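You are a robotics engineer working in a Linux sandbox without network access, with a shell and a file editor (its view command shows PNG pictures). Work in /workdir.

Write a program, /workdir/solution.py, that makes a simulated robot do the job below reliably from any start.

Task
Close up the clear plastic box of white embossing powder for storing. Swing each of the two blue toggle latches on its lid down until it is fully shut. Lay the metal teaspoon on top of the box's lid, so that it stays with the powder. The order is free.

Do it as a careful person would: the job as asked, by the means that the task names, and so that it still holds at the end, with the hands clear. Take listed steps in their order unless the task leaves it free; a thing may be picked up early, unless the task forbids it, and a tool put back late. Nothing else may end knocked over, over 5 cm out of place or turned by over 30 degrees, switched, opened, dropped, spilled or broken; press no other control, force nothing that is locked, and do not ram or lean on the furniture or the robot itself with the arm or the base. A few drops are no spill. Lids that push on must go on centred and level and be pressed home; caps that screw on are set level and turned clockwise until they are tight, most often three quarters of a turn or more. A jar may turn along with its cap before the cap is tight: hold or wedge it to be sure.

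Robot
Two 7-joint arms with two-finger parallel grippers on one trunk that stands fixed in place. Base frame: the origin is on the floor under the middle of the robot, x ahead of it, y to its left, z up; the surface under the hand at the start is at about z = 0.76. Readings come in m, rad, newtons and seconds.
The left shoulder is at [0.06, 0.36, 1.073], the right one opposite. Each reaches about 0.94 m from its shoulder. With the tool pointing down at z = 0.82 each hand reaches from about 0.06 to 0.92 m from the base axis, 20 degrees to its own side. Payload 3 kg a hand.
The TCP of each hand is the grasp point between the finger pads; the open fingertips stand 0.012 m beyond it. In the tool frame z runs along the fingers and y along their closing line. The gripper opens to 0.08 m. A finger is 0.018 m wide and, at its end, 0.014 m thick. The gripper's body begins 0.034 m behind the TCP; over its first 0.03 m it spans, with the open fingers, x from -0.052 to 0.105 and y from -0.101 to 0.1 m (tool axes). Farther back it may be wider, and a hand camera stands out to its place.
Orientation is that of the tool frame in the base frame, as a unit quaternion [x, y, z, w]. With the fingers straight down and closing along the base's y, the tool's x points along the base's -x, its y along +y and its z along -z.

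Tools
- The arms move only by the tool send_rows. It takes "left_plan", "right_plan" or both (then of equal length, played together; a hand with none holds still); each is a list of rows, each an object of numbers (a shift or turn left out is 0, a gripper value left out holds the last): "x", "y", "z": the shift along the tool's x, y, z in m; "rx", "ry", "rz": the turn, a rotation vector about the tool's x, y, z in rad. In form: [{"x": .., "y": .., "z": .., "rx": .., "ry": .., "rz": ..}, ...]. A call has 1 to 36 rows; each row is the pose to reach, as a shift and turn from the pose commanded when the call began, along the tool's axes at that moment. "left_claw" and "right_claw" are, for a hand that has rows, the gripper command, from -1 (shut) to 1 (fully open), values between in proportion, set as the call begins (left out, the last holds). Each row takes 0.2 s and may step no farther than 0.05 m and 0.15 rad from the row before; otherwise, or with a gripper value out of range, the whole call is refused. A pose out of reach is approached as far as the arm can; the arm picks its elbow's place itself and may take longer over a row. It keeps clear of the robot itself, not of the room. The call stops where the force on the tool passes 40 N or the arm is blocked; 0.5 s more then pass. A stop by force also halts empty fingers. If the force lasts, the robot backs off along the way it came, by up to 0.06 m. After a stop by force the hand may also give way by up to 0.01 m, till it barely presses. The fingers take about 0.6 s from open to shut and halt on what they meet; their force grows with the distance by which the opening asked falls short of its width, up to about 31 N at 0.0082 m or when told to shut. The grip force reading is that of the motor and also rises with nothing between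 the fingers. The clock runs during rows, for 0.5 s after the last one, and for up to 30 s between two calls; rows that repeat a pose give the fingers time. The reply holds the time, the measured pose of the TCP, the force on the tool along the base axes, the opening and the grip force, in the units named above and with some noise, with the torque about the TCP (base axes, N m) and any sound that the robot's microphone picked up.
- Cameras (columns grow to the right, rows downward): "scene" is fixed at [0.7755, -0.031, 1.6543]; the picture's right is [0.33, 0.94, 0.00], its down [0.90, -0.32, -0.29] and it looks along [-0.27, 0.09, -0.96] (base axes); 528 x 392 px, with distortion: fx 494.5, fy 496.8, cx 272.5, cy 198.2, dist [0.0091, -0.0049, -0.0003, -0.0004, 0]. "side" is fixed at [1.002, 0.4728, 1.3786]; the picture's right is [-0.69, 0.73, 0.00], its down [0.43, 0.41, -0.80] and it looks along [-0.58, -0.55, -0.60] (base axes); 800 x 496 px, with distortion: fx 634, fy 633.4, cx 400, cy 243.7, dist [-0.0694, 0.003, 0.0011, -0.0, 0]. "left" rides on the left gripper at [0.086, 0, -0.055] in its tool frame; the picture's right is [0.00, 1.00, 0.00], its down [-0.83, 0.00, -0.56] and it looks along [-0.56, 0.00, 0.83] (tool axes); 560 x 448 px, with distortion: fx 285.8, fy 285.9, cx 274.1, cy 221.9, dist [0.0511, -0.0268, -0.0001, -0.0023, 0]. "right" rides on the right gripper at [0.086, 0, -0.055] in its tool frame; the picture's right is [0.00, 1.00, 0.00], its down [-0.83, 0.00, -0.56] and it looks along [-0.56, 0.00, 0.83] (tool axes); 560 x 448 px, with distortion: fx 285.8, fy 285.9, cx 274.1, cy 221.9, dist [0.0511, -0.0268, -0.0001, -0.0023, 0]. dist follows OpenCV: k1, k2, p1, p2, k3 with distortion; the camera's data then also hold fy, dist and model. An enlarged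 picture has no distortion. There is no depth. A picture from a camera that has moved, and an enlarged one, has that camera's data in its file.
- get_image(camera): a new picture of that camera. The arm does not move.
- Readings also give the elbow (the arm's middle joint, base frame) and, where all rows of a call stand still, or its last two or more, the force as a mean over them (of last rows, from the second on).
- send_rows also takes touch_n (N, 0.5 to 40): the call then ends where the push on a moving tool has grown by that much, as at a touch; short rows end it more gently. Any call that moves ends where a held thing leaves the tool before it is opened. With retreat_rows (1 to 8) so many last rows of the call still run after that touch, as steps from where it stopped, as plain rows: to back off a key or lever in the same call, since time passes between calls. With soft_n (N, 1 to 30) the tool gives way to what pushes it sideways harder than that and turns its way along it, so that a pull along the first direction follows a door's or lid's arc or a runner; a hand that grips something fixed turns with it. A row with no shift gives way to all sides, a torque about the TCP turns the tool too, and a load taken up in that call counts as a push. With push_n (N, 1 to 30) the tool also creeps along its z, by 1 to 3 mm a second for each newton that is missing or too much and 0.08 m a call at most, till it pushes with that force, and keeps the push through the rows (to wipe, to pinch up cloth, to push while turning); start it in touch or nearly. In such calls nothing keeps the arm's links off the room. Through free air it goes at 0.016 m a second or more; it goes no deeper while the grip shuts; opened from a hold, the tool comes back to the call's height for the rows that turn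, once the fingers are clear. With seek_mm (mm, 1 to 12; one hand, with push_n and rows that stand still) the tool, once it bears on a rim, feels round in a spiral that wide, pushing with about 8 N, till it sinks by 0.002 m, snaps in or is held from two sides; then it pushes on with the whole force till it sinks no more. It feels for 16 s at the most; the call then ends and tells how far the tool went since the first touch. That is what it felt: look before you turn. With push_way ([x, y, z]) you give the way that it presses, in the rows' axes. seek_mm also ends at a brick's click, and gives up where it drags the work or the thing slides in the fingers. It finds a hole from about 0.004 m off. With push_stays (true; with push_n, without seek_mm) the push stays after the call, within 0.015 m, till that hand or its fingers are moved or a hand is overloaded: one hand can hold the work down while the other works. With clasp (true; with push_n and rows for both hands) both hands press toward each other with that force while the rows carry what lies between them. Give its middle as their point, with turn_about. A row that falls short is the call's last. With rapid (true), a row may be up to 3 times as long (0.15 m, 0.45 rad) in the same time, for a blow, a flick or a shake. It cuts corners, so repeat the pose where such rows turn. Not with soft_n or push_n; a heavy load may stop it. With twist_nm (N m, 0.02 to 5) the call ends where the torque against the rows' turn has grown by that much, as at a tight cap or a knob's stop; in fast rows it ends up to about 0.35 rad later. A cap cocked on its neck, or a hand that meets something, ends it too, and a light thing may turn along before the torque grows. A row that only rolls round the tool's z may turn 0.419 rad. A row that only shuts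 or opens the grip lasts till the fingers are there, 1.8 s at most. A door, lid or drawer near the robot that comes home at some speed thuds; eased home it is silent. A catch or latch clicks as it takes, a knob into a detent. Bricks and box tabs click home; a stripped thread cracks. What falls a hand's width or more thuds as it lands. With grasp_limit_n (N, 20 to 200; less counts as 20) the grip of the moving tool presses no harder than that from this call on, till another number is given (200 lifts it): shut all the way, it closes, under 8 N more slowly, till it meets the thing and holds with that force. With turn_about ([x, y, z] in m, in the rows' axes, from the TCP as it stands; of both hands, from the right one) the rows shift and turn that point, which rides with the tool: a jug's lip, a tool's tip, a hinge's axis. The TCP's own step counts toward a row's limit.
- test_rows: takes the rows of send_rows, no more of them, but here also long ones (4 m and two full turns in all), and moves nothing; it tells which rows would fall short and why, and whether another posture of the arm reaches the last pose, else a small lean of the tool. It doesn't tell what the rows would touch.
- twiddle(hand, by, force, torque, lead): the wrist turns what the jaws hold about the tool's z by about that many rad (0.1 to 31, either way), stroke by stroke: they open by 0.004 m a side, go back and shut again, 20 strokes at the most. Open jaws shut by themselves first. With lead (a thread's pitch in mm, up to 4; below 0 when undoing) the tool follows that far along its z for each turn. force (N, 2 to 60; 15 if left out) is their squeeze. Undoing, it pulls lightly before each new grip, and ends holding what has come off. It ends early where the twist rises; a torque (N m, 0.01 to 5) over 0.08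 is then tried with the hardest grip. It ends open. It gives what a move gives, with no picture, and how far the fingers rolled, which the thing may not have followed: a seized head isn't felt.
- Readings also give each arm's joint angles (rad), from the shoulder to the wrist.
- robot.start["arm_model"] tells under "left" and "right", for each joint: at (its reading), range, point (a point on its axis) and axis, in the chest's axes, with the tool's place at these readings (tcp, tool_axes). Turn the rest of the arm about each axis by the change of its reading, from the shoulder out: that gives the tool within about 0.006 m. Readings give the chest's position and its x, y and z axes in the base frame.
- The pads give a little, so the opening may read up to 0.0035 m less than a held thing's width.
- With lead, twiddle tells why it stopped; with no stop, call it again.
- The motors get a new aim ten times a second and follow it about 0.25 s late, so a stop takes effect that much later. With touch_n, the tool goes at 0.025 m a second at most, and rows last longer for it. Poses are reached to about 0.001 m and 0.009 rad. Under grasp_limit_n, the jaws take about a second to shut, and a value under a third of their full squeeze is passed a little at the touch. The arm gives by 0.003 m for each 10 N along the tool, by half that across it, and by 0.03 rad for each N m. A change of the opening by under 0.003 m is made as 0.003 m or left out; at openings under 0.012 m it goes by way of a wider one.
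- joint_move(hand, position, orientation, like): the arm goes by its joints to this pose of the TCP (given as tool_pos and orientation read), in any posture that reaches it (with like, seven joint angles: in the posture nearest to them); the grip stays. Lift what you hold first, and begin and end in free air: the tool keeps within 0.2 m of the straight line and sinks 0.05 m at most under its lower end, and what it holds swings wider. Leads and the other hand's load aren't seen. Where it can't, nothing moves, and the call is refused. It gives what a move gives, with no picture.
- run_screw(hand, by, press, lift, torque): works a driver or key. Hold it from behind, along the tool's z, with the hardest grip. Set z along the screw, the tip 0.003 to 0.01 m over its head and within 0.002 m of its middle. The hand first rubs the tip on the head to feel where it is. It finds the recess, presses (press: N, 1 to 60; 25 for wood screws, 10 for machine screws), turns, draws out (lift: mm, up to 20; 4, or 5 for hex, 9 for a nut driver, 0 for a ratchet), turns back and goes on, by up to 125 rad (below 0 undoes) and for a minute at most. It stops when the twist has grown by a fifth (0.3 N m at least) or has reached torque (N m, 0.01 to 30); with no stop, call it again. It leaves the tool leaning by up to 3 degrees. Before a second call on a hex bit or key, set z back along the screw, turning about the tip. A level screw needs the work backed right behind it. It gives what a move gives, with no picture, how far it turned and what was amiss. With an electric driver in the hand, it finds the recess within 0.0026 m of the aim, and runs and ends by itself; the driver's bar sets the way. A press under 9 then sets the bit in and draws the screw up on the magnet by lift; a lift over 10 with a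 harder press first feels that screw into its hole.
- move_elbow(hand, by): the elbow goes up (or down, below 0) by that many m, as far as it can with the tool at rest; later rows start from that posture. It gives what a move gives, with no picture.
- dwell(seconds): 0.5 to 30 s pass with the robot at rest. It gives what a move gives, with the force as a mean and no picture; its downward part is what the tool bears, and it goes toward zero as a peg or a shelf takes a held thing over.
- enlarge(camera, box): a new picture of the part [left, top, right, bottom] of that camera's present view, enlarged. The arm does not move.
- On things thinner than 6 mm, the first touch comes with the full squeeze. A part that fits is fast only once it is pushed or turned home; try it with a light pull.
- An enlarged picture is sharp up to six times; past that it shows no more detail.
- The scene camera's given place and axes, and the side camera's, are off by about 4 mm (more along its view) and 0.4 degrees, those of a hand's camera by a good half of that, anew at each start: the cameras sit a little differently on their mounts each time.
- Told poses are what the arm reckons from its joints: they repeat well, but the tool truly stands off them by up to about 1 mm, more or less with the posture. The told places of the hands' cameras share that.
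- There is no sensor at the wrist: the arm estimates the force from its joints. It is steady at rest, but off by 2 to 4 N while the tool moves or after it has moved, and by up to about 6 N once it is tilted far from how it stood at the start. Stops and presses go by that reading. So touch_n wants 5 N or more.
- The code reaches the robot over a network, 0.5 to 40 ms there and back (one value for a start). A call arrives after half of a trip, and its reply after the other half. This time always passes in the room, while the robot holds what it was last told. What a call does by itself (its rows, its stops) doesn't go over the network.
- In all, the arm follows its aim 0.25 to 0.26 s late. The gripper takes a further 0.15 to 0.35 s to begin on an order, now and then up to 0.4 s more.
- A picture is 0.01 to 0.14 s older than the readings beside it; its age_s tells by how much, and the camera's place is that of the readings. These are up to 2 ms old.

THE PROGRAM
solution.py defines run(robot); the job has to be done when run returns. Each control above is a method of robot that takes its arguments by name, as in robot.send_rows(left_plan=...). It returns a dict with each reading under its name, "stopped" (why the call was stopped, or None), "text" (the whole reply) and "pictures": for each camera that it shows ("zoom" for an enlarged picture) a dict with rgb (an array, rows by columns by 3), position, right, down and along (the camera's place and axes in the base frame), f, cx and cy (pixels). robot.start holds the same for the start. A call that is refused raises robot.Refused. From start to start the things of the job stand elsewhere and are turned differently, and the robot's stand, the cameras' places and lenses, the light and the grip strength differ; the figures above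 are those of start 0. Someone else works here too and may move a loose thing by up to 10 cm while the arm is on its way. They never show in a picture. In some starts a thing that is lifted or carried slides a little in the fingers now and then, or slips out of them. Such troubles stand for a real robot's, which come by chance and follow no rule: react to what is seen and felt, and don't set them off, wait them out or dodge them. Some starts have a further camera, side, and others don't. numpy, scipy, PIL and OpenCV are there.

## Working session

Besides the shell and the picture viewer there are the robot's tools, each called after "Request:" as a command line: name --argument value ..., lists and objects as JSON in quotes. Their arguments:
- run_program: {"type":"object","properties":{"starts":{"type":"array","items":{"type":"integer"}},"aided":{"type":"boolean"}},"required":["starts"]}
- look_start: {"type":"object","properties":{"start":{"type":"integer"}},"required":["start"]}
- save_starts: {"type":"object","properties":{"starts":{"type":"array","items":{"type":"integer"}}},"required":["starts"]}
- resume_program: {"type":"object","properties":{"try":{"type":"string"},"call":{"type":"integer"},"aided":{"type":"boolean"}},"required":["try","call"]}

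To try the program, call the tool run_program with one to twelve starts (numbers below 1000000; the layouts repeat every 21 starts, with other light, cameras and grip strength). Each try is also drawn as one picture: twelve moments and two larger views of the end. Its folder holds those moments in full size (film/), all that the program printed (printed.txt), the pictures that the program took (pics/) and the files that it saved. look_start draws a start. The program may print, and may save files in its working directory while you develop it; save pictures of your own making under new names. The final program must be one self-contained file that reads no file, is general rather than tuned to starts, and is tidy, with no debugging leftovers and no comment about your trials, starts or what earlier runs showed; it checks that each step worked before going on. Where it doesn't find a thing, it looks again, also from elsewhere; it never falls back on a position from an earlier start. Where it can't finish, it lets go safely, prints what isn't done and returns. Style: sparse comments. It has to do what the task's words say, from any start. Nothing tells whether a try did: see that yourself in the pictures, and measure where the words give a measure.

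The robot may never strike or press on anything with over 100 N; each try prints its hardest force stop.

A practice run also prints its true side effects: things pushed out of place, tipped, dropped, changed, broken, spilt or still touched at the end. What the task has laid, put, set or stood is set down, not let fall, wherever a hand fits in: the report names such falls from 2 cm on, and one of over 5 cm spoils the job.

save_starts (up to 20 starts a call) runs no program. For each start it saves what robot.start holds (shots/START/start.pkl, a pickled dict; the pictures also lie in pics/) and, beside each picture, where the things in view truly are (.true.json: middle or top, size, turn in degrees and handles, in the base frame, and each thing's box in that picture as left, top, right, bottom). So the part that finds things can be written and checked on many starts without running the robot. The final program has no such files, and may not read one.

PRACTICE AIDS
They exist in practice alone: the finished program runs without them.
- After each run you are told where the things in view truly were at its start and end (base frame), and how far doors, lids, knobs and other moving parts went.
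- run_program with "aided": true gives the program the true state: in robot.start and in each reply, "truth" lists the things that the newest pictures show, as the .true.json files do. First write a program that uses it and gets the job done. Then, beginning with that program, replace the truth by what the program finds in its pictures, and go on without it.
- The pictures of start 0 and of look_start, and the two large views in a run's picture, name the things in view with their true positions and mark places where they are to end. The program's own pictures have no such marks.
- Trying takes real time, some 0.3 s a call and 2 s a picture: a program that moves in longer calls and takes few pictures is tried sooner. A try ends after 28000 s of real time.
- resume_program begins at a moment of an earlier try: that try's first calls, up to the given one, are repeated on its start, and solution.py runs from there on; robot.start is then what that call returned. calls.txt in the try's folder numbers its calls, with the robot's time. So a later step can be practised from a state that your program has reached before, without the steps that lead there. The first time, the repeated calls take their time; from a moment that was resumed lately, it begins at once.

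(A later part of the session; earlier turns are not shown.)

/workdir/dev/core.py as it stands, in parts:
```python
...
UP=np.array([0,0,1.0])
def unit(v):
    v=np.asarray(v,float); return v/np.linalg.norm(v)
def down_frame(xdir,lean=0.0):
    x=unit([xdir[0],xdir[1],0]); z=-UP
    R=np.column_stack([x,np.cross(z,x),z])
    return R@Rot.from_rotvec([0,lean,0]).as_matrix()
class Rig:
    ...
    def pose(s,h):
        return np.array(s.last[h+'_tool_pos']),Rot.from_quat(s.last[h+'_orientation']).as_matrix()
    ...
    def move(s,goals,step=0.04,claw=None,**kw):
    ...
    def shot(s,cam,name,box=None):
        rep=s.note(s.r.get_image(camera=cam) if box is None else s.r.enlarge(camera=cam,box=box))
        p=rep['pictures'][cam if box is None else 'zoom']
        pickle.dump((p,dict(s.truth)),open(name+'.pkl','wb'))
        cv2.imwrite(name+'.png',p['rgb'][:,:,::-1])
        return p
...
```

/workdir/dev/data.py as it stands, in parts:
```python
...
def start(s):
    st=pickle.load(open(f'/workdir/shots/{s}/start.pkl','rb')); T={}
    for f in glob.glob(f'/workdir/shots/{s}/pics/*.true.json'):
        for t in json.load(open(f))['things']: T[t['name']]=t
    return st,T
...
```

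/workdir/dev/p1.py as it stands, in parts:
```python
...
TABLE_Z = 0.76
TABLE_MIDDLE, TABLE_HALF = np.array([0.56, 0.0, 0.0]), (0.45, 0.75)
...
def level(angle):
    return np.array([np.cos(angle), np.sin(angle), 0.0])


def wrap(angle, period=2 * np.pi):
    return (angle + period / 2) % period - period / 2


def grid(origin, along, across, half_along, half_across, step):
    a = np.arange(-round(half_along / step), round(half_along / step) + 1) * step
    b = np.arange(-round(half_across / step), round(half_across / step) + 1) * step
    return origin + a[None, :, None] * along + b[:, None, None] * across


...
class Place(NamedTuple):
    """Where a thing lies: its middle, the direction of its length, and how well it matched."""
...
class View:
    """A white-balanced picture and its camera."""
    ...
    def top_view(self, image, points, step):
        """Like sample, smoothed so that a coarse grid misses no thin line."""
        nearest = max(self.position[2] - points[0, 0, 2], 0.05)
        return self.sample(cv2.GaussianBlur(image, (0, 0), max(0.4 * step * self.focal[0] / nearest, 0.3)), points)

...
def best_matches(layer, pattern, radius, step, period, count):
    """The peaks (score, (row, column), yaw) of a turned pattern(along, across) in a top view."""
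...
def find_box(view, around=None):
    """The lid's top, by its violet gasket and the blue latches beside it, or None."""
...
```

```bash
cd /workdir; python3 - <<'E'
import re
s=open('dev/p1.py').read()
s=re.sub(r'LATCH_PARTS = .*\n.*\n','''LATCH_PARTS = [((0.5, 5.3), (-43, 43), (-1.8, -0.3)), ((4.3, 5.5), (-43, 43), (-16.8, -0.3)),
               ((-0.8, 4.5), (-28, 28), (-17, -14.8))]
''',s)
s+='''

def spoon_distance(along, across):
    bowl = (np.hypot((along - 0.046) / 0.0235, across / 0.0145) - 1) * 0.016
    handle = np.hypot(np.maximum(np.abs(along + 0.021) - 0.045, 0), across) - np.interp(along, [-0.06, 0.015], [0.004, 0.002])
    return np.minimum(bowl, handle)


def spoon_pattern(along, across):
    distance = spoon_distance(along, across)
    shape = np.clip(0.8 - distance / 0.003, 0, 1)
    return shape, (distance < 0.014) * np.where(along < 0.02, 1.0, 0.5)


def contrast(view, plane, step):
    """How much each spot of a top view differs from its surroundings, 0 to 1."""
    top, seen = view.top_view(view.rgb, plane, step)
    top = np.uint8(np.clip(top, 0, 255))
    ground = cv2.medianBlur(top, int(0.03 / step) * 2 + 1)
    shade = np.log(top.astype(np.float32) + 25)
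    apart = np.abs(shade - np.log(ground.astype(np.float32) + 25)).max(-1)
    grey = shade.mean(-1)
    busy = cv2.morphologyEx(grey, cv2.MORPH_GRADIENT, np.ones((3, 3)))
    return np.minimum(np.maximum(apart / 0.4, busy / 0.35), 1) * seen


def find_spoons(view, around=None, count=3, step=0.002):
    middle, half = (TABLE_MIDDLE, TABLE_HALF) if around is None else (around.middle, (0.22, 0.22))
    plane = grid(np.array([*middle[:2], TABLE_Z + 0.009]), level(0), level(np.pi / 2), *half, step)
    layer = contrast(view, plane, step)
    return [Place(plane[at], yaw, score) for score, at, yaw in best_matches(layer, spoon_pattern, 0.086, step, 2 * np.pi, count)]
'''
open('dev/p1.py','w').write(s)
E
cat > dev/t6.py <<'E'
import sys,time; sys.path.insert(0,'/workdir/dev')
from p1 import *; from data import *
np.set_printoptions(precision=2,suppress=True,linewidth=150)
from multiprocessing import Pool
cv2.setNumThreads(1)
def one(s):
    st,T=start(s); sp=T.get('teaspoon'); o=f'{s}'
    if sp is None: sp=start(s%21)[1]['teaspoon']
    for cam in ('scene','side'):
        v=View(st['pictures'][cam]); t=time.time(); c=find_spoons(v); t=time.time()-t
        tr=[p for p in c if np.linalg.norm((p.middle-sp['centre'])[:2])<0.03]; fa=[p for p in c if not any(p is q for q in tr)]
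        vis=any(x['name']=='teaspoon' for x in json.load(open(f'shots/{s}/pics/000_{cam}.true.json'))['things'])
        o+=f' |{cam} '+(f'{tr[0].score:.2f} {np.degrees(wrap(tr[0].yaw-np.radians(sp["yaw"]))):.0f}' if tr else f'-- vis{int(vis)}')+f' F{fa[0].score:.2f}@{fa[0].middle[0]:.2f},{fa[0].middle[1]:.2f}'
        b=find_box(v); c=np.array(start(s%21)[1]['powder box lid']['centre'])
        o+=f' box {b.score:.2f}/{np.linalg.norm((b.middle-c)[:2])*1000:.0f}' if b else ' nobox'
    return o
if __name__=='__main__':
    with Pool(2) as p:
        for o in p.imap(one,range(int(sys.argv[1]),int(sys.argv[2]))): print(o)
E
time python3 dev/t6.py 0 61
```

```text
0 |scene 0.85 2 F0.69@0.18,-0.32 box 0.93/1 |side -- vis1 F0.61@0.24,-0.61 box 0.94/8
1 |scene 0.81 -2 F0.72@0.37,0.22 box 0.95/6 |side -- vis1 F0.67@0.23,-0.60 box 0.96/5
2 |scene 0.82 2 F0.70@0.84,0.41 box 0.95/5 |side 0.69 2 F0.66@0.27,-0.65 box 0.94/9
3 |scene 0.81 -1 F0.69@0.39,0.41 box 0.95/9 |side 0.70 -1 F0.69@0.22,-0.06 box 0.86/6
4 |scene 0.84 -1 F0.71@0.64,-0.36 box 0.91/9 |side 0.67 -1 F0.67@0.18,-0.44 box 0.92/2
5 |scene 0.84 -1 F0.61@0.23,-0.02 box 0.96/12 |side 0.71 -1 F0.67@0.17,-0.69 box 0.93/6
6 |scene -- vis1 F0.68@0.17,-0.39 box 0.97/3 |side -- vis1 F0.71@0.18,0.11 box 0.87/9
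7 |scene 0.81 0 F0.71@0.23,-0.25 box 0.88/4 |side -- vis1 F0.82@0.17,0.15 box 0.90/5
8 |scene 0.83 -3 F0.68@0.61,-0.49 box 0.92/9 |side 0.66 1 F0.64@0.22,0.58 box 0.68/13
9 |scene 0.69 0 F0.65@0.74,0.22 box 0.97/2 |side 0.82 0 F0.73@0.23,-0.33 box 0.94/13
10 |scene 0.80 2 F0.71@0.58,0.39 box 0.96/7 |side -- vis1 F0.74@0.39,0.69 box 0.92/8
11 |scene 0.68 -4 F0.73@0.21,-0.33 box 0.96/10 |side 0.78 0 F0.70@0.18,-0.54 box 0.94/16
12 |scene 0.85 0 F0.71@0.23,-0.22 box 0.97/7 |side -- vis1 F0.68@0.90,0.74 box 0.39/1
13 |scene 0.87 0 F0.69@0.31,0.22 box 0.95/6 |side 0.75 0 F0.69@0.23,-0.63 box 0.43/7
14 |scene 0.84 -1 F0.72@0.48,-0.31 box 0.97/2 |side -- vis1 F0.66@0.66,-0.41 box 0.89/3
15 |scene 0.82 1 F0.72@0.59,0.50 box 0.93/9 |side 0.69 1 F0.67@0.23,-0.10 box 0.87/2
16 |scene 0.84 1 F0.71@0.51,-0.41 box 0.94/9 |side 0.70 -3 F0.69@0.22,-0.20 box 0.78/9
17 |scene 0.74 0 F0.73@0.18,0.27 box 0.97/6 |side 0.69 -4 F0.70@0.22,0.21 box 0.79/18
18 |scene 0.81 1 F0.66@0.22,0.12 box 0.97/7 |side -- vis1 F0.71@0.23,0.10 box 0.95/11
19 |scene 0.71 1 F0.66@0.35,-0.22 box 0.96/5 |side -- vis1 F0.67@0.63,-0.60 box 0.93/18
20 |scene 0.79 1 F0.71@0.23,0.21 box 0.88/5 |side 0.74 1 F0.74@0.14,-0.54 box 0.96/3
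21 |scene 0.83 1 F0.68@0.24,0.48 box 0.95/3 |side -- vis1 F0.69@0.15,-0.68 box 0.95/9
22 |scene 0.82 2 F0.71@0.75,0.25 box 0.94/8 |side 0.69 -2 F0.67@0.23,-0.68 box 0.96/9
23 |scene 0.85 2 F0.67@0.92,0.39 box 0.97/10 |side 0.71 2 F0.70@0.69,0.11 box 0.86/9
24 |scene 0.82 -1 F0.73@0.89,0.70 box 0.90/12 |side 0.63 -1 F0.63@0.84,0.46 box 0.92/6
25 |scene 0.85 -1 F0.67@0.56,0.12 box 0.96/7 |side 0.66 -1 F0.66@0.16,0.60 box 0.93/0
26 |scene 0.83 -1 F0.73@0.53,-0.45 box 0.97/8 |side 0.70 -1 F0.71@0.28,-0.68 box 0.92/11
27 |scene 0.72 0 F0.69@0.41,0.07 box 0.53/10 |side -- vis1 F0.71@0.18,0.18 box 0.95/3
28 |scene 0.83 0 F0.64@0.68,0.22 box 0.97/4 |side -- vis1 F0.68@0.69,0.16 box 0.89/11
29 |scene 0.81 1 F0.73@0.40,-0.34 box 0.96/5 |side 0.66 -3 F0.65@0.64,0.17 box 0.96/7
30 |scene -- vis1 F0.73@0.22,0.12 box 0.96/6 |side 0.66 -4 F0.68@0.42,-0.56 box 0.93/5
31 |scene 0.81 -2 F0.73@0.18,-0.23 box 0.98/4 |side 0.73 2 F0.64@0.63,0.10 box 0.89/10
32 |scene 0.72 0 F0.67@0.66,0.17 box 0.97/4 |side 0.78 0 F0.79@0.17,-0.26 box 0.96/7
33 |scene 0.85 0 F0.72@0.64,-0.23 box 0.94/7 |side 0.68 4 F0.69@0.42,-0.59 box 0.94/6
34 |scene 0.83 0 F0.59@0.97,0.10 box 0.97/8 |side 0.72 0 F0.66@0.23,-0.58 box 0.94/1
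35 |scene 0.85 -1 F0.72@0.58,0.35 box 0.93/8 |side -- vis1 F0.77@0.17,0.00 box 0.96/7
36 |scene 0.84 1 F0.68@0.36,-0.43 box 0.97/10 |side -- vis1 F0.68@0.22,0.06 box 0.83/7
37 |scene 0.71 1 F0.68@0.67,0.52 box 0.97/6 |side 0.67 1 F0.69@0.70,0.16 box 0.85/8
38 |scene 0.72 0 F0.68@0.18,-0.35 box 0.97/5 |side -- vis1 F0.71@0.17,0.03 box 0.97/7
39 |scene 0.77 1 F0.68@0.21,0.25 box 0.89/7 |side -- vis1 F0.72@0.21,-0.25 box 0.77/12
40 |scene 0.62 1 F0.60@0.61,-0.49 box 0.97/1 |side -- vis1 F0.68@0.22,0.60 box 0.88/10
41 |scene 0.82 1 F0.66@0.30,-0.48 box 0.97/7 |side -- vis1 F0.71@0.23,0.24 box 0.96/11
42 |scene 0.85 2 F0.62@0.22,0.49 box 0.95/6 |side -- vis1 F0.67@0.67,-0.31 box 0.94/8
43 |scene 0.84 2 F0.71@0.83,0.45 box 0.95/6 |side 0.64 -2 F0.69@0.31,0.69 box 0.95/7
44 |scene 0.84 2 F0.67@0.35,-0.38 box 0.96/8 |side 0.71 -2 F0.72@0.17,-0.12 box 0.93/8
45 |scene 0.81 -1 F0.68@0.79,0.66 box 0.93/6 |side -- vis1 F0.70@0.14,-0.00 box 0.91/8
46 |scene 0.78 3 F0.63@0.17,-0.30 box 0.91/1 |side -- vis1 F0.65@0.70,0.11 box 0.86/13
47 |scene 0.83 -1 F0.67@0.27,-0.39 box 0.97/7 |side -- vis1 F0.78@0.22,0.45 box 0.95/8
48 |scene -- vis1 F0.70@0.38,0.31 box 0.92/9 |side -- vis1 F0.73@0.21,0.17 box 0.94/15
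49 |scene 0.83 0 F0.71@0.30,0.01 box 0.85/12 |side -- vis1 F0.69@0.23,0.37 box 0.96/1
50 |scene 0.78 -3 F0.69@0.18,0.24 box 0.98/2 |side 0.75 -3 F0.69@0.89,0.64 box 0.70/10
51 |scene 0.67 0 F0.66@0.44,-0.32 box 0.95/7 |side -- vis1 F0.70@0.20,-0.25 box 0.96/9
52 |scene 0.79 -2 F0.67@0.53,-0.28 box 0.81/10 |side 0.79 -2 F0.66@0.17,-0.21 box 0.89/3
53 |scene 0.75 0 F0.66@0.22,-0.39 box 0.97/4 |side 0.70 0 F0.75@0.16,-0.23 box 0.97/10
54 |scene 0.85 0 F0.70@0.38,0.42 box 0.95/7 |side 0.74 0 F0.62@0.66,-0.34 box 0.89/7
55 |scene 0.85 0 F0.67@0.49,0.42 box 0.97/3 |side 0.72 0 F0.67@0.70,0.15 box 0.92/8
56 |scene 0.84 -1 F0.67@0.66,-0.24 box 0.68/6 |side 0.69 -5 F0.67@0.22,-0.31 box 0.90/3
57 |scene 0.87 1 F0.75@0.47,0.27 box 0.94/3 |side -- vis1 F0.66@0.17,0.17 box 0.75/12
58 |scene 0.77 1 F0.70@0.83,0.47 box 0.96/5 |side -- vis1 F0.70@0.22,0.08 box 0.71/8
59 |scene 0.78 0 F0.71@0.82,0.42 box 0.75/2 |side -- vis1 F0.69@0.22,-0.36 box 0.96/8
60 |scene 0.74 1 F0.69@0.55,0.14 box 0.96/8 |side 0.68 1 F0.72@0.27,-0.07 box 0.97/5
real	1m35.470s
user	3m2.041s
sys	0m2.190s
```

```bash
cd /workdir; sed 's/^        print(.move.*$/        pass/' dev/core.py > solution.py; cat >> solution.py <<'E'
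def fr(psi): return down_frame([-np.cos(psi),-np.sin(psi)])
def wrap(a,p=2*np.pi): return (a+p/2)%p-p/2
def run(robot):
    g=Rig(robot); log=open('log.txt','w',buffering=1)
    pickle.dump(robot.start,open('start.pkl','wb'))
    T=g.truth; rng=np.random.default_rng(int(robot.start['left_tool_pos'][0]*1e4))
    pl=np.array(T['left powder box latch']['pivot']); pr=np.array(T['right powder box latch']['pivot'])
    u=unit((pl-pr)*[1,1,0]); v=np.cross(UP,u); c=(pl+pr)/2
    P={'left':(pl,u),'right':(pr,-u)}
    def at(d,h): return {k:(p+o*(d+0.009)+UP*(h+0.012),down_frame(o)) for k,(p,o) in P.items()}
    def both(n):
        g.shot('left','l'+n); g.shot('right','r'+n)
    g.move(at(0.0,0.12)); both('open')
    g.move(at(0.0105,0.04)); both('low')
    for i,hh in enumerate((0.0,-0.007)):
        g.move(at(0.0105,0.018),claw=-0.3)
        g.move(at(0.0105,hh),step=0.003)
        g.move(at(0.0105,0.02))
        g.move(at(0.0,0.12),claw=1); both(f'half{i}')
    g.move(at(0.0105,0.018),claw=-0.3)
    g.move(at(0.0105,-0.019),step=0.004,touch_n=8)
    g.move(at(0.002,-0.019),step=0.001,touch_n=6)
    g.move(at(0.02,-0.019),step=0.005)
    g.move(at(0.0,0.12),claw=1); both('shut')
    park={'left':(np.array([0.5,0.42,1.0]),fr(0)),'right':(np.array([0.5,-0.42,1.0]),fr(0))}
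    g.move(park); g.shot('scene','scene0')
    sp=np.array(T['teaspoon']['centre'])
    h=min(('left','right'),key=lambda k:abs(np.hypot(sp[0]-0.06,sp[1]-(0.36 if k=='left' else -0.36))-0.5))
    sh=np.array([0.06,0.36 if h=='left' else -0.36])
    def head(p,yaw): az=np.arctan2(p[1]-sh[1],p[0]-sh[0]); return fr(az+wrap(yaw-az,np.pi))
    def goal():
        t=T['teaspoon']; sp=np.array(t['centre']); yaw=np.radians(t['yaw']); print(t,file=log)
        p=sp-0.004*np.array([np.cos(yaw),np.sin(yaw),0]); p[2]=t['foot_top_z'][0]+0.012
        return p,head(p,yaw)
    def pick(n):
        p,R=goal(); g.move({h:(p+UP*0.13,R)},claw=1); g.shot(h,f'hi{n}')
        p,R=goal(); g.move({h:(p+UP*0.045,R)},claw=0); g.shot(h,f'mid{n}')
        p,R=goal(); g.move({h:(p+UP*0.012,R)}); g.move({h:(p-UP*0.008,R)},step=0.002,touch_n=6)
        q=g.pose(h)[0]; rep=g.move({h:(q+UP*0.001,R)},claw=-1); print('touch',q,'grip',rep[h+'_grip_width'],file=log)
        rep=g.move({h:(np.array([q[0],q[1],0.86]),R)},step=0.015); print('lift',rep[h+'_grip_width'],rep['stopped'],file=log); g.shot(h,f'held{n}')
    pick(0)
    R=head(c,np.arctan2(u[1],u[0]))
    rep=g.move({h:(c+UP*0.045,R)},step=0.025); print('carry',rep[h+'_grip_width'],rep['stopped'],file=log); g.shot(h,'over')
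    g.move({h:(c+UP*0.022,R)},step=0.01); g.move({h:(c+UP*0.005,R)},step=0.002,touch_n=6)
    p=g.pose(h)[0]; g.move({h:(p,R)},claw=-0.3); g.move({h:(p+UP*0.03,R)},step=0.01); g.move({h:(p+UP*0.14,R)},claw=1)
    g.move(park); g.move(at(0.0,0.12)); both('done'); g.move(park)
    for n,spot in enumerate((c+v*0.15,c+v*0.22+u*0.05),1):
        pick(n)
        p=np.array([spot[0],spot[1],0.86]); R=head(p,np.arctan2(v[1],v[0])+rng.uniform(-0.5,0.5))
        g.move({h:(p,R)},step=0.025); g.move({h:(p,R)},claw=0.2); g.move({h:(p+UP*0.05,R)},claw=1); g.shot(h,f'fell{n}')
        g.move(park); g.shot('scene',f'scene{n}')
    pick(3)
E
```

```text
(no output)
```

Request:
run_program --starts '[3,9,19]' --aided true

```text
start 3: the program ran to its end; ended at 111 s after 87 calls; force stops 0; side effects: spoon is still touched; spoon was dropped, not set down; teaspoon was let fall 5 cm into its place; picture: runs/009_start3/film.png
truly, at the start (base frame, m): right powder box latch middle [0.724, -0.069, 0.821], turned to 100.0 degrees (shut 0.0, open 100.0); left powder box latch middle [0.637, 0.103, 0.821], turned to 100.0 degrees (shut 0.0, open 100.0); teaspoon middle [0.297, 0.21, 0.767], turned 137.0 degrees; powder box lid middle [0.681, 0.017, 0.815], turned -63.0 degrees; large clear stamp middle [0.595, -0.205, 0.769], turned -82.0 degrees; heat tool switch middle [0.678, -0.277, 0.792], turned to -0.0 degrees (shut 0.0, open -22.0); heat tool middle [0.712, -0.3, 0.792], turned 10.0 degrees; powder tray middle [0.665, 0.27, 0.77], turned -4.0 degrees; anti-static powder brush middle [0.742, -0.131, 0.778], turned 13.0 degrees; craft mat middle [0.75, -0.15, 0.761], turned -90.0 degrees; wire stand middle [0.777, -0.289, 0.773], turned to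 -0.0 degrees (shut 0.0, open 62.0); cross-lock tweezers middle [0.757, -0.391, 0.77], turned -6.0 degrees; brush cap middle [0.748, -0.077, 0.774], turned 13.0 degrees; tweezer arm middle [0.739, -0.397, 0.768], turned to -0.0 degrees (shut 0.0, open 4.0); scrap paper middle [0.675, 0.42, 0.76], its own corners [[0.598, 0.468, 0.76], [0.604, 0.364, 0.76], [0.752, 0.371, 0.76], [0.746, 0.476, 0.76]], 100% lying open; embossing powder box middle [0.681, 0.017, 0.789], turned -63.0 degrees
truly, at the end (base frame, m): right powder box latch middle [0.722, -0.066, 0.811], turned to -0.0 degrees (shut 0.0, open 100.0); left powder box latch middle [0.639, 0.1, 0.811], turned to -0.0 degrees (shut 0.0, open 100.0); teaspoon middle [0.438, -0.001, 0.853], turned 19.0 degrees; powder box lid middle [0.68, 0.017, 0.815], turned -63.0 degrees; embossing powder box middle [0.68, 0.017, 0.789], turned -63.0 degrees; piece of twine middle [0.541, 0.518, 0.761]; large clear stamp middle [0.595, -0.205, 0.769], turned -82.0 degrees; scrap paper middle [0.675, 0.42, 0.76], its own corners [[0.598, 0.468, 0.76], [0.604, 0.364, 0.76], [0.752, 0.371, 0.76], [0.746, 0.476, 0.76]], 100% lying open; powder tray middle [0.665, 0.27, 0.77], turned -4.0 degrees; brush cap middle [0.748, -0.077, 0.774], turned 13.0 degrees; dust cloth middle [0.665, 0.595, 0.761], its own corners [[0.592, 0.68, 0.761], [0.579, 0.523, 0.764], [0.735, 0.509, 0.764], [0.749, 0.667, 0.762]], 100% lying open; anti-static powder brush middle [0.742, -0.131, 0.778], turned 13.0 degrees; craft mat middle [0.75, -0.15, 0.761], turned -90.0 degrees; heat tool switch middle [0.678, -0.277, 0.792], turned to -0.0 degrees (shut 0.0, open -22.0); heart tag middle [0.803, -0.144, 0.763], turned -69.0 degrees; heat tool middle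 [0.712, -0.3, 0.792], turned 10.0 degrees
truly, parts that move: right powder box latch turns from 0 (shut) to 100 (open) degrees: 100 at the start, -0 to 100 on the way, -0 at the end; left powder box latch turns from 0 (shut) to 100 (open) degrees: 100 at the start, -0 to 100 on the way, -0 at the end; heat tool switch turns from 0 (shut) to -22 (open) degrees: -0 at the start, -0 to -0 on the way, -0 at the end; wire stand turns from 0 (shut) to 62 (open) degrees: -0 at the start, -0 to -0 on the way, -0 at the end; tweezer arm turns from 0 (shut) to 4 (open) degrees: -0 at the start, -0 to -0 on the way, -0 at the end

start 9: the program ran to its end; ended at 114 s after 87 calls; force stops 0; side effects: spoon is still touched; spoon was dropped, not set down; teaspoon was let fall 7 cm into its place; picture: runs/009_start9/film.png
truly, at the start (base frame, m): right powder box latch middle [0.774, -0.069, 0.821], turned to 100.0 degrees (shut 0.0, open 100.0); left powder box latch middle [0.687, 0.104, 0.821], turned to 100.0 degrees (shut 0.0, open 100.0); teaspoon middle [0.473, 0.37, 0.767], turned -120.0 degrees; powder box lid middle [0.731, 0.017, 0.815], turned -63.0 degrees; large clear stamp middle [0.645, -0.205, 0.769], turned -82.0 degrees; heat tool switch middle [0.728, -0.277, 0.792], turned to -0.0 degrees (shut 0.0, open -22.0); anti-static powder brush middle [0.792, -0.131, 0.778], turned 13.0 degrees; heat tool middle [0.762, -0.3, 0.792], turned 10.0 degrees; brush cap middle [0.798, -0.077, 0.774], turned 13.0 degrees; craft mat middle [0.8, -0.15, 0.761], turned -90.0 degrees; embossing powder box middle [0.731, 0.017, 0.789], turned -63.0 degrees; powder tray middle [0.715, 0.27, 0.77], turned -4.0 degrees; heart tag middle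 [0.853, -0.144, 0.763], turned -69.0 degrees; wire stand middle [0.827, -0.289, 0.773], turned to -0.0 degrees (shut 0.0, open 62.0); ink pad lid middle [0.883, -0.035, 0.775], turned -76.0 degrees; watermark ink pad middle [0.883, -0.035, 0.77], turned -76.0 degrees
truly, at the end (base frame, m): right powder box latch middle [0.772, -0.066, 0.811], turned to -0.0 degrees (shut 0.0, open 100.0); left powder box latch middle [0.689, 0.1, 0.811], turned to -0.0 degrees (shut 0.0, open 100.0); teaspoon middle [0.515, -0.04, 0.853], turned 48.0 degrees; powder box lid middle [0.731, 0.017, 0.815], turned -63.0 degrees; large clear stamp middle [0.645, -0.205, 0.769], turned -82.0 degrees; embossing powder box middle [0.731, 0.017, 0.789], turned -63.0 degrees; brush cap middle [0.798, -0.077, 0.774], turned 13.0 degrees; anti-static powder brush middle [0.792, -0.131, 0.778], turned 13.0 degrees; craft mat middle [0.8, -0.15, 0.761], turned -90.0 degrees; heat tool switch middle [0.728, -0.277, 0.792], turned to -0.0 degrees (shut 0.0, open -22.0); heat tool middle [0.762, -0.3, 0.792], turned 10.0 degrees; heart tag middle [0.853, -0.144, 0.763], turned -69.0 degrees; tweezer arm middle [0.789, -0.397, 0.768], turned to -0.0 degrees (shut 0.0, open 4.0); cross-lock tweezers middle [0.807, -0.39, 0.77], turned -6.0 degrees; ink pad lid middle [0.883, -0.035, 0.775], turned -76.0 degrees; watermark ink pad middle [0.883, -0.035, 0.77], turned -76.0 degrees
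truly, parts that move: right powder box latch turns from 0 (shut) to 100 (open) degrees: 100 at the start, -0 to 100 on the way, -0 at the end; left powder box latch turns from 0 (shut) to 100 (open) degrees: 100 at the start, -0 to 100 on the way, -0 at the end; heat tool switch turns from 0 (shut) to -22 (open) degrees: -0 at the start, -0 to -0 on the way, -0 at the end; wire stand turns from 0 (shut) to 62 (open) degrees: -0 at the start, -0 to -0 on the way, -0 at the end; tweezer arm turns from 0 (shut) to 4 (open) degrees: -0 at the start, -0 to -0 on the way, -0 at the end

start 19: the program ran to its end; ended at 109 s after 87 calls; force stops 0; side effects: spoon is still touched; picture: runs/009_start19/film.png
truly, at the start (base frame, m): right powder box latch middle [0.724, -0.019, 0.821], turned to 100.0 degrees (shut 0.0, open 100.0); left powder box latch middle [0.637, 0.153, 0.821], turned to 100.0 degrees (shut 0.0, open 100.0); teaspoon middle [0.252, 0.12, 0.767], turned 87.0 degrees; powder box lid middle [0.681, 0.067, 0.815], turned -63.0 degrees; large clear stamp middle [0.595, -0.155, 0.769], turned -82.0 degrees; heat tool switch middle [0.678, -0.227, 0.792], turned to -0.0 degrees (shut 0.0, open -22.0); heat tool middle [0.712, -0.25, 0.792], turned 10.0 degrees; anti-static powder brush middle [0.742, -0.081, 0.778], turned 13.0 degrees; craft mat middle [0.75, -0.1, 0.761], turned -90.0 degrees; wire stand middle [0.777, -0.239, 0.773], turned to -0.0 degrees (shut 0.0, open 62.0); brush cap middle [0.748, -0.027, 0.774], turned 13.0 degrees; heart tag middle [0.803, -0.094, 0.763], turned -69.0 degrees; cross-lock tweezers middle [0.757, -0.341, 0.77], turned -6.0 degrees; embossing powder box middle [0.681, 0.067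, 0.789], turned -63.0 degrees; tweezer arm middle [0.739, -0.347, 0.768], turned to -0.0 degrees (shut 0.0, open 4.0); powder tray middle [0.665, 0.32, 0.77], turned -4.0 degrees
truly, at the end (base frame, m): right powder box latch middle [0.723, -0.016, 0.811], turned to -0.0 degrees (shut 0.0, open 100.0); left powder box latch middle [0.64, 0.15, 0.811], turned to -0.0 degrees (shut 0.0, open 100.0); teaspoon middle [0.394, -0.022, 0.853], turned 35.0 degrees; powder box lid middle [0.682, 0.067, 0.815], turned -64.0 degrees; large clear stamp middle [0.595, -0.155, 0.769], turned -82.0 degrees; piece of twine middle [0.541, 0.568, 0.761]; scrap paper middle [0.675, 0.47, 0.76], its own corners [[0.598, 0.518, 0.76], [0.604, 0.414, 0.76], [0.752, 0.421, 0.76], [0.746, 0.526, 0.76]], 100% lying open; powder tray middle [0.665, 0.32, 0.77], turned -4.0 degrees; embossing powder box middle [0.682, 0.067, 0.789], turned -64.0 degrees; heat tool switch middle [0.678, -0.227, 0.792], turned to -0.0 degrees (shut 0.0, open -22.0); anti-static powder brush middle [0.742, -0.081, 0.778], turned 13.0 degrees; brush cap middle [0.748, -0.027, 0.774], turned 13.0 degrees; craft mat middle [0.75, -0.1, 0.761], turned -90.0 degrees; heat tool middle [0.712, -0.25, 0.792], turned 10.0 degrees; heart tag middle [0.803, -0.094, 0.763], turned -69.0 degrees; card front middle [0.85, 0.32, 0.76], turned -86.0 degrees
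truly, parts that move: right powder box latch turns from 0 (shut) to 100 (open) degrees: 100 at the start, -0 to 100 on the way, -0 at the end; left powder box latch turns from 0 (shut) to 100 (open) degrees: 100 at the start, -0 to 100 on the way, -0 at the end; heat tool switch turns from 0 (shut) to -22 (open) degrees: -0 at the start, -0 to -0 on the way, -0 at the end; wire stand turns from 0 (shut) to 62 (open) degrees: -0 at the start, -0 to -0 on the way, -0 at the end; tweezer arm turns from 0 (shut) to 4 (open) degrees: -0 at the start, -0 to -0 on the way, -0 at the end
```

```bash
cd /workdir; ls; ls dev runs; cat dev/p1.py
```

```text
dev
pics
runs
shots
solution.py
start0
dev:
E.pkl
core.py
data.py
p1.py
rect.py
scenes0.png
scenes1.png
sides.png
summ.py
t1.py
t2.py
t3.py
t4.py
t5.py
t6.py
v.png

runs:
003_start0
004_start0
007_start6
008_start6
009_start19
009_start3
009_start9
from typing import NamedTuple

import cv2
import numpy as np
from scipy.optimize import minimize
from scipy.spatial.transform import Rotation

UP = np.array([0.0, 0.0, 1.0])
TABLE_Z = 0.76
TABLE_MIDDLE, TABLE_HALF = np.array([0.56, 0.0, 0.0]), (0.45, 0.75)

# Outline (y, z; mm) of an open finger on its camera-side face: the black pad and the grey bone behind it.
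FINGER_PAD = [(40.1, 7), (49.4, 7), (49.4, -6.2), (48.4, -6.2), (39.6, -14.9), (36.6, -12.5), (36.6, -1)]
FINGER_BONE = [(49.4, 7), (53.1, 7), (53.1, -7), (57.1, -13), (45.1, -20), (39.6, -14.9), (48.4, -6.2), (49.4, -6.2)]

# The box, about the middle of its lid's top.
LID_HEIGHT = 0.059
GASKET_HALF, GASKET_CORNER, GASKET_DEPTH = np.array([0.087, 0.063]), 0.016, 0.0035
HINGE_REACH, HINGE_DEPTH, LATCH_HALF_WIDTH = 0.0905, 0.001, 0.043
# Flange, plate and hook of a shut latch about its hinge: (outward, sideways, up) ranges in mm.
LATCH_PARTS = [((0.5, 5.3), (-43, 43), (-1.8, -0.3)), ((4.3, 5.5), (-43, 43), (-16.8, -0.3)),
               ((-0.8, 4.5), (-28, 28), (-17, -14.8))]


def level(angle):
    return np.array([np.cos(angle), np.sin(angle), 0.0])


def wrap(angle, period=2 * np.pi):
    return (angle + period / 2) % period - period / 2


def grid(origin, along, across, half_along, half_across, step):
    a = np.arange(-round(half_along / step), round(half_along / step) + 1) * step
    b = np.arange(-round(half_across / step), round(half_across / step) + 1) * step
    return origin + a[None, :, None] * along + b[:, None, None] * across


def correlation(a, b):
    a, b = a - a.mean(), b - b.mean()
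    return float(a @ b / (np.linalg.norm(a) * np.linalg.norm(b) + 1e-9))


def climb(score, start, steps):
    """The local maximum of score near start, as (argument, value)."""
    start = np.asarray(start, float)
    simplex = np.vstack([np.zeros(len(start)), np.eye(len(start))])
    found = minimize(lambda q: -score(start + q * steps), simplex[0], method="Nelder-Mead",
                     options={"initial_simplex": simplex, "xatol": 0.03, "fatol": 1e-3, "maxfev": 400})
    return start + found.x * steps, -found.fun


class Place(NamedTuple):
    """Where a thing lies: its middle, the direction of its length, and how well it matched."""
    middle: np.ndarray
    yaw: float
    score: float = 0.0

    def points(self, local):
        return self.middle + np.asarray(local) @ np.array([level(self.yaw), level(self.yaw + np.pi / 2), UP])

    def near(self, other, distance, turn):
        return (np.linalg.norm((self.middle - other.middle)[:2]) < distance
                and abs(wrap(self.yaw - other.yaw, np.pi)) < turn)


class View:
    """A white-balanced picture and its camera."""

    def __init__(self, picture):
        rgb = np.asarray(picture["rgb"], np.float32)[..., :3]
        high, low = rgb.max(-1), rgb.min(-1)
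        grey = rgb[(high - low < 0.3 * high) & (high > 60) & (high < 250)]
        self.rgb = rgb / np.median(grey / grey.mean(1, keepdims=True), 0) if len(grey) > 500 else rgb
        self.position = np.array(picture["position"], float)
        self.axes = np.column_stack([picture[k] for k in ("right", "down", "along")]).astype(float)
        self.focal = np.array([picture["f"], picture.get("fy", picture["f"])], float)
        self.centre = np.array([picture["cx"], picture["cy"]], float)
        dist = picture.get("dist")
        self.dist = np.zeros(5) if dist is None else np.array(dist, float)

    def project(self, points):
        """Pixels of points; those behind the camera or far outside its view land off the picture."""
        local = (np.asarray(points, float) - self.position) @ self.axes
        depth = np.maximum(local[..., 2], 1e-4)
        x, y = local[..., 0] / depth, local[..., 1] / depth
        k1, k2, p1, p2, k3 = self.dist
        r2 = x * x + y * y
        gain = 1 + r2 * (k1 + r2 * (k2 + r2 * k3))
        bent = np.stack([x * gain + 2 * p1 * x * y + p2 * (r2 + 2 * x * x),
                         y * gain + 2 * p2 * x * y + p1 * (r2 + 2 * y * y)], -1)
        return np.where((r2 < 2.5)[..., None], bent * self.focal + self.centre, -1e3)

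    def sample(self, image, points):
        """The image's values at a grid of points, and which of them are in the picture."""
        pixels = self.project(points).astype(np.float32)
        inside = ((pixels >= 0) & (pixels <= np.array(image.shape[1::-1]) - 1)).all(-1)
        return cv2.remap(image, pixels, None, cv2.INTER_LINEAR, borderMode=cv2.BORDER_REPLICATE), inside

    def top_view(self, image, points, step):
        """Like sample, smoothed so that a coarse grid misses no thin line."""
        nearest = max(self.position[2] - points[0, 0, 2], 0.05)
        return self.sample(cv2.GaussianBlur(image, (0, 0), max(0.4 * step * self.focal[0] / nearest, 0.3)), points)

    def violet(self):
        red, green, blue = np.moveaxis(self.rgb, -1, 0)
        return np.clip((blue - green - 0.6 * np.abs(green - red)) / (blue + 15), 0, 1)


def mount_error(view, tcp, frame):
    """How far a hand's camera sits off its told place (in its own axes), from where it shows the open fingers."""
    spots = [(y, z) for y in np.arange(36, 60, 0.7) for z in np.arange(-20, 9, 0.7)]
    depth = np.array([[cv2.pointPolygonTest(np.float32(outline), spot, True) for spot in spots]
                      for outline in (FINGER_PAD, FINGER_BONE)])
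    on_finger = depth.max(0) > 0
    pattern = np.tile(np.clip(depth[1] - depth[0], -1, 1)[on_finger], 2)
    points = np.array([[(9, side * y, z) for y, z in np.array(spots)[on_finger]] for side in (-1, 1)])
    points = tcp + points / 1000 @ frame.T
    shade = np.log(view.rgb.mean(-1) + 20)

    def match(shift):
        return correlation(view.sample(shade, points - view.axes @ shift)[0].ravel(), pattern)

    sideways, ahead = np.arange(-0.006, 0.0061, 0.002), np.arange(-0.012, 0.0121, 0.004)
    first = max(((a, b, c) for a in sideways for b in sideways for c in ahead), key=match)
    shift, score = climb(match, first, 0.001)
    return shift if score > 0.8 else None


def best_matches(layer, pattern, radius, step, period, count):
    """The peaks (score, (row, column), yaw) of a turned pattern(along, across) in a top view."""
    plane = grid(np.zeros(3), level(0), level(np.pi / 2), radius, radius, step)
    margin = len(plane) // 2
    padded = cv2.copyMakeBorder(layer, margin, margin, margin, margin, cv2.BORDER_CONSTANT, value=0)
    best, best_yaw = np.full(layer.shape, -1.0, np.float32), np.zeros(layer.shape)
    for yaw in np.arange(0, period, np.radians(4)):
        shape, window = pattern(plane @ level(yaw), plane @ level(yaw + np.pi / 2))
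        window = (window / window.sum()).astype(np.float32)
        shape = shape - (shape * window).sum()
        kernel = (shape * window / np.sqrt((shape ** 2 * window).sum())).astype(np.float32)
        product, mean, square = (cv2.matchTemplate(image, weights, cv2.TM_CCORR) for image, weights in
                                 ((padded, kernel), (padded, window), (padded ** 2, window)))
        score = product / np.sqrt(np.maximum(square - mean ** 2, 0) + 0.01)
        best_yaw[score > best] = yaw
        best = np.maximum(best, score)
    peaks = []
    for _ in range(count):
        at = np.unravel_index(best.argmax(), best.shape)
        peaks.append((float(best[at]), at, best_yaw[at]))
        cv2.circle(best, (int(at[1]), int(at[0])), round(0.04 / step), -1, -1)
    return peaks


def gasket_distance(along, across):
    beyond = np.abs([along, across]).T - (GASKET_HALF - GASKET_CORNER)
    return (np.linalg.norm(np.maximum(beyond, 0), axis=-1) + np.minimum(beyond.max(-1), 0) - GASKET_CORNER).T


def lid_pattern(along, across):
    distance = gasket_distance(along, across)
    beside_latch = (np.abs(across) < LATCH_HALF_WIDTH) & (distance > 0) & (np.abs(along) > GASKET_HALF[0])
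    shape = np.maximum(np.exp(-0.5 * (distance / 0.003) ** 2), beside_latch)
    return shape, (distance > -0.03) & (distance < np.where(beside_latch, 0.006, 0.012))


def find_box(view, around=None):
    """The lid's top, by its violet gasket and the blue latches beside it, or None."""
    step = 0.003
    middle, half = (TABLE_MIDDLE, TABLE_HALF) if around is None else (around.middle, (0.25, 0.25))
    plane = grid(np.array([*middle[:2], TABLE_Z + LID_HEIGHT - GASKET_DEPTH]), level(0), level(np.pi / 2), *half, step)
    violet = view.violet()
    layer, seen = view.top_view(violet, plane, step)
    (_, at, yaw), = best_matches(np.minimum(layer / 0.2, 1) * seen, lid_pattern, 0.12, step, np.pi, 1)

    spots = grid(np.array([0, 0, -GASKET_DEPTH]), level(0), level(np.pi / 2), 0.1, 0.075, 0.0013).reshape(-1, 3)
    distance = gasket_distance(spots[:, 0], spots[:, 1])
    band = (np.abs(distance) < 0.006) & (np.abs(spots[:, 1]) > LATCH_HALF_WIDTH + 0.004)
    spots, ridge = spots[band][None], np.exp(-0.5 * (distance[band] / 0.002) ** 2)
    violet = np.minimum(violet, 0.35)

    def match(pose):
        values, inside = view.sample(violet, Place(pose[:3], pose[3]).points(spots))
        return correlation(values[inside], ridge[inside[0]]) if inside.mean() > 0.6 else 0.0

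    pose, score = climb(match, [*plane[at] + GASKET_DEPTH * UP, yaw], np.array([0.002, 0.002, 0.002, 0.02]))
    return Place(pose[:3], wrap(pose[3], np.pi), score) if score > 0.1 else None


def latch_angle(view, box, outward):
    """How many degrees the latch on the box's outward end stands open, or None where it isn't seen."""
    hinge = box.middle + HINGE_REACH * outward - HINGE_DEPTH * UP
    sideways = np.cross(UP, outward)
    blue = view.violet() > 0.38
    around = np.zeros(blue.shape, np.uint8)
    rim = view.project(hinge + np.array([r * outward + s * sideways + z * UP for r in (-0.006, 0.02)
                                         for s in (-0.05, 0.05) for z in (-0.02, 0.01)]))
    cv2.fillConvexPoly(around, cv2.convexHull(np.int32(rim)), 1)
    blue &= around > 0
    corners = np.array([[(r, s, z) for r in rs for s in ss for z in zs] for rs, ss, zs in LATCH_PARTS]) / 1000
    overlap = {}
    for angle in range(0, 101, 10):
        swung = Rotation.from_rotvec(-np.radians(angle) * sideways).as_matrix() @ np.column_stack([outward, sideways, UP])
        for shift in np.arange(-0.001, 0.0011, 0.0005):
            drawn = np.zeros(blue.shape, np.uint8)
            for part in view.project(hinge + shift * outward + corners @ swung.T):
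                cv2.fillConvexPoly(drawn, cv2.convexHull(np.int32(np.round(part * 16))), 1, shift=4)
            share = np.count_nonzero(drawn & blue) / max(np.count_nonzero(drawn | blue), 1)
            overlap[angle] = max(overlap.get(angle, 0), share)
    return overlap


def spoon_distance(along, across):
    bowl = (np.hypot((along - 0.046) / 0.0235, across / 0.0145) - 1) * 0.016
    handle = np.hypot(np.maximum(np.abs(along + 0.021) - 0.045, 0), across) - np.interp(along, [-0.06, 0.015], [0.004, 0.002])
    return np.minimum(bowl, handle)


def spoon_pattern(along, across):
    distance = spoon_distance(along, across)
    shape = np.clip(0.8 - distance / 0.003, 0, 1)
    return shape, (distance < 0.014) * np.where(along < 0.02, 1.0, 0.5)


def contrast(view, plane, step):
    """How much each spot of a top view differs from its surroundings, 0 to 1."""
    top, seen = view.top_view(view.rgb, plane, step)
    top = np.uint8(np.clip(top, 0, 255))
    ground = cv2.medianBlur(top, int(0.03 / step) * 2 + 1)
    shade = np.log(top.astype(np.float32) + 25)
    apart = np.abs(shade - np.log(ground.astype(np.float32) + 25)).max(-1)
    grey = shade.mean(-1)
    busy = cv2.morphologyEx(grey, cv2.MORPH_GRADIENT, np.ones((3, 3)))
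    return np.minimum(np.maximum(apart / 0.4, busy / 0.35), 1) * seen


def find_spoons(view, around=None, count=3, step=0.002):
    middle, half = (TABLE_MIDDLE, TABLE_HALF) if around is None else (around.middle, (0.22, 0.22))
    plane = grid(np.array([*middle[:2], TABLE_Z + 0.009]), level(0), level(np.pi / 2), *half, step)
    layer = contrast(view, plane, step)
    return [Place(plane[at], yaw, score) for score, at, yaw in best_matches(layer, spoon_pattern, 0.086, step, 2 * np.pi, count)]
```

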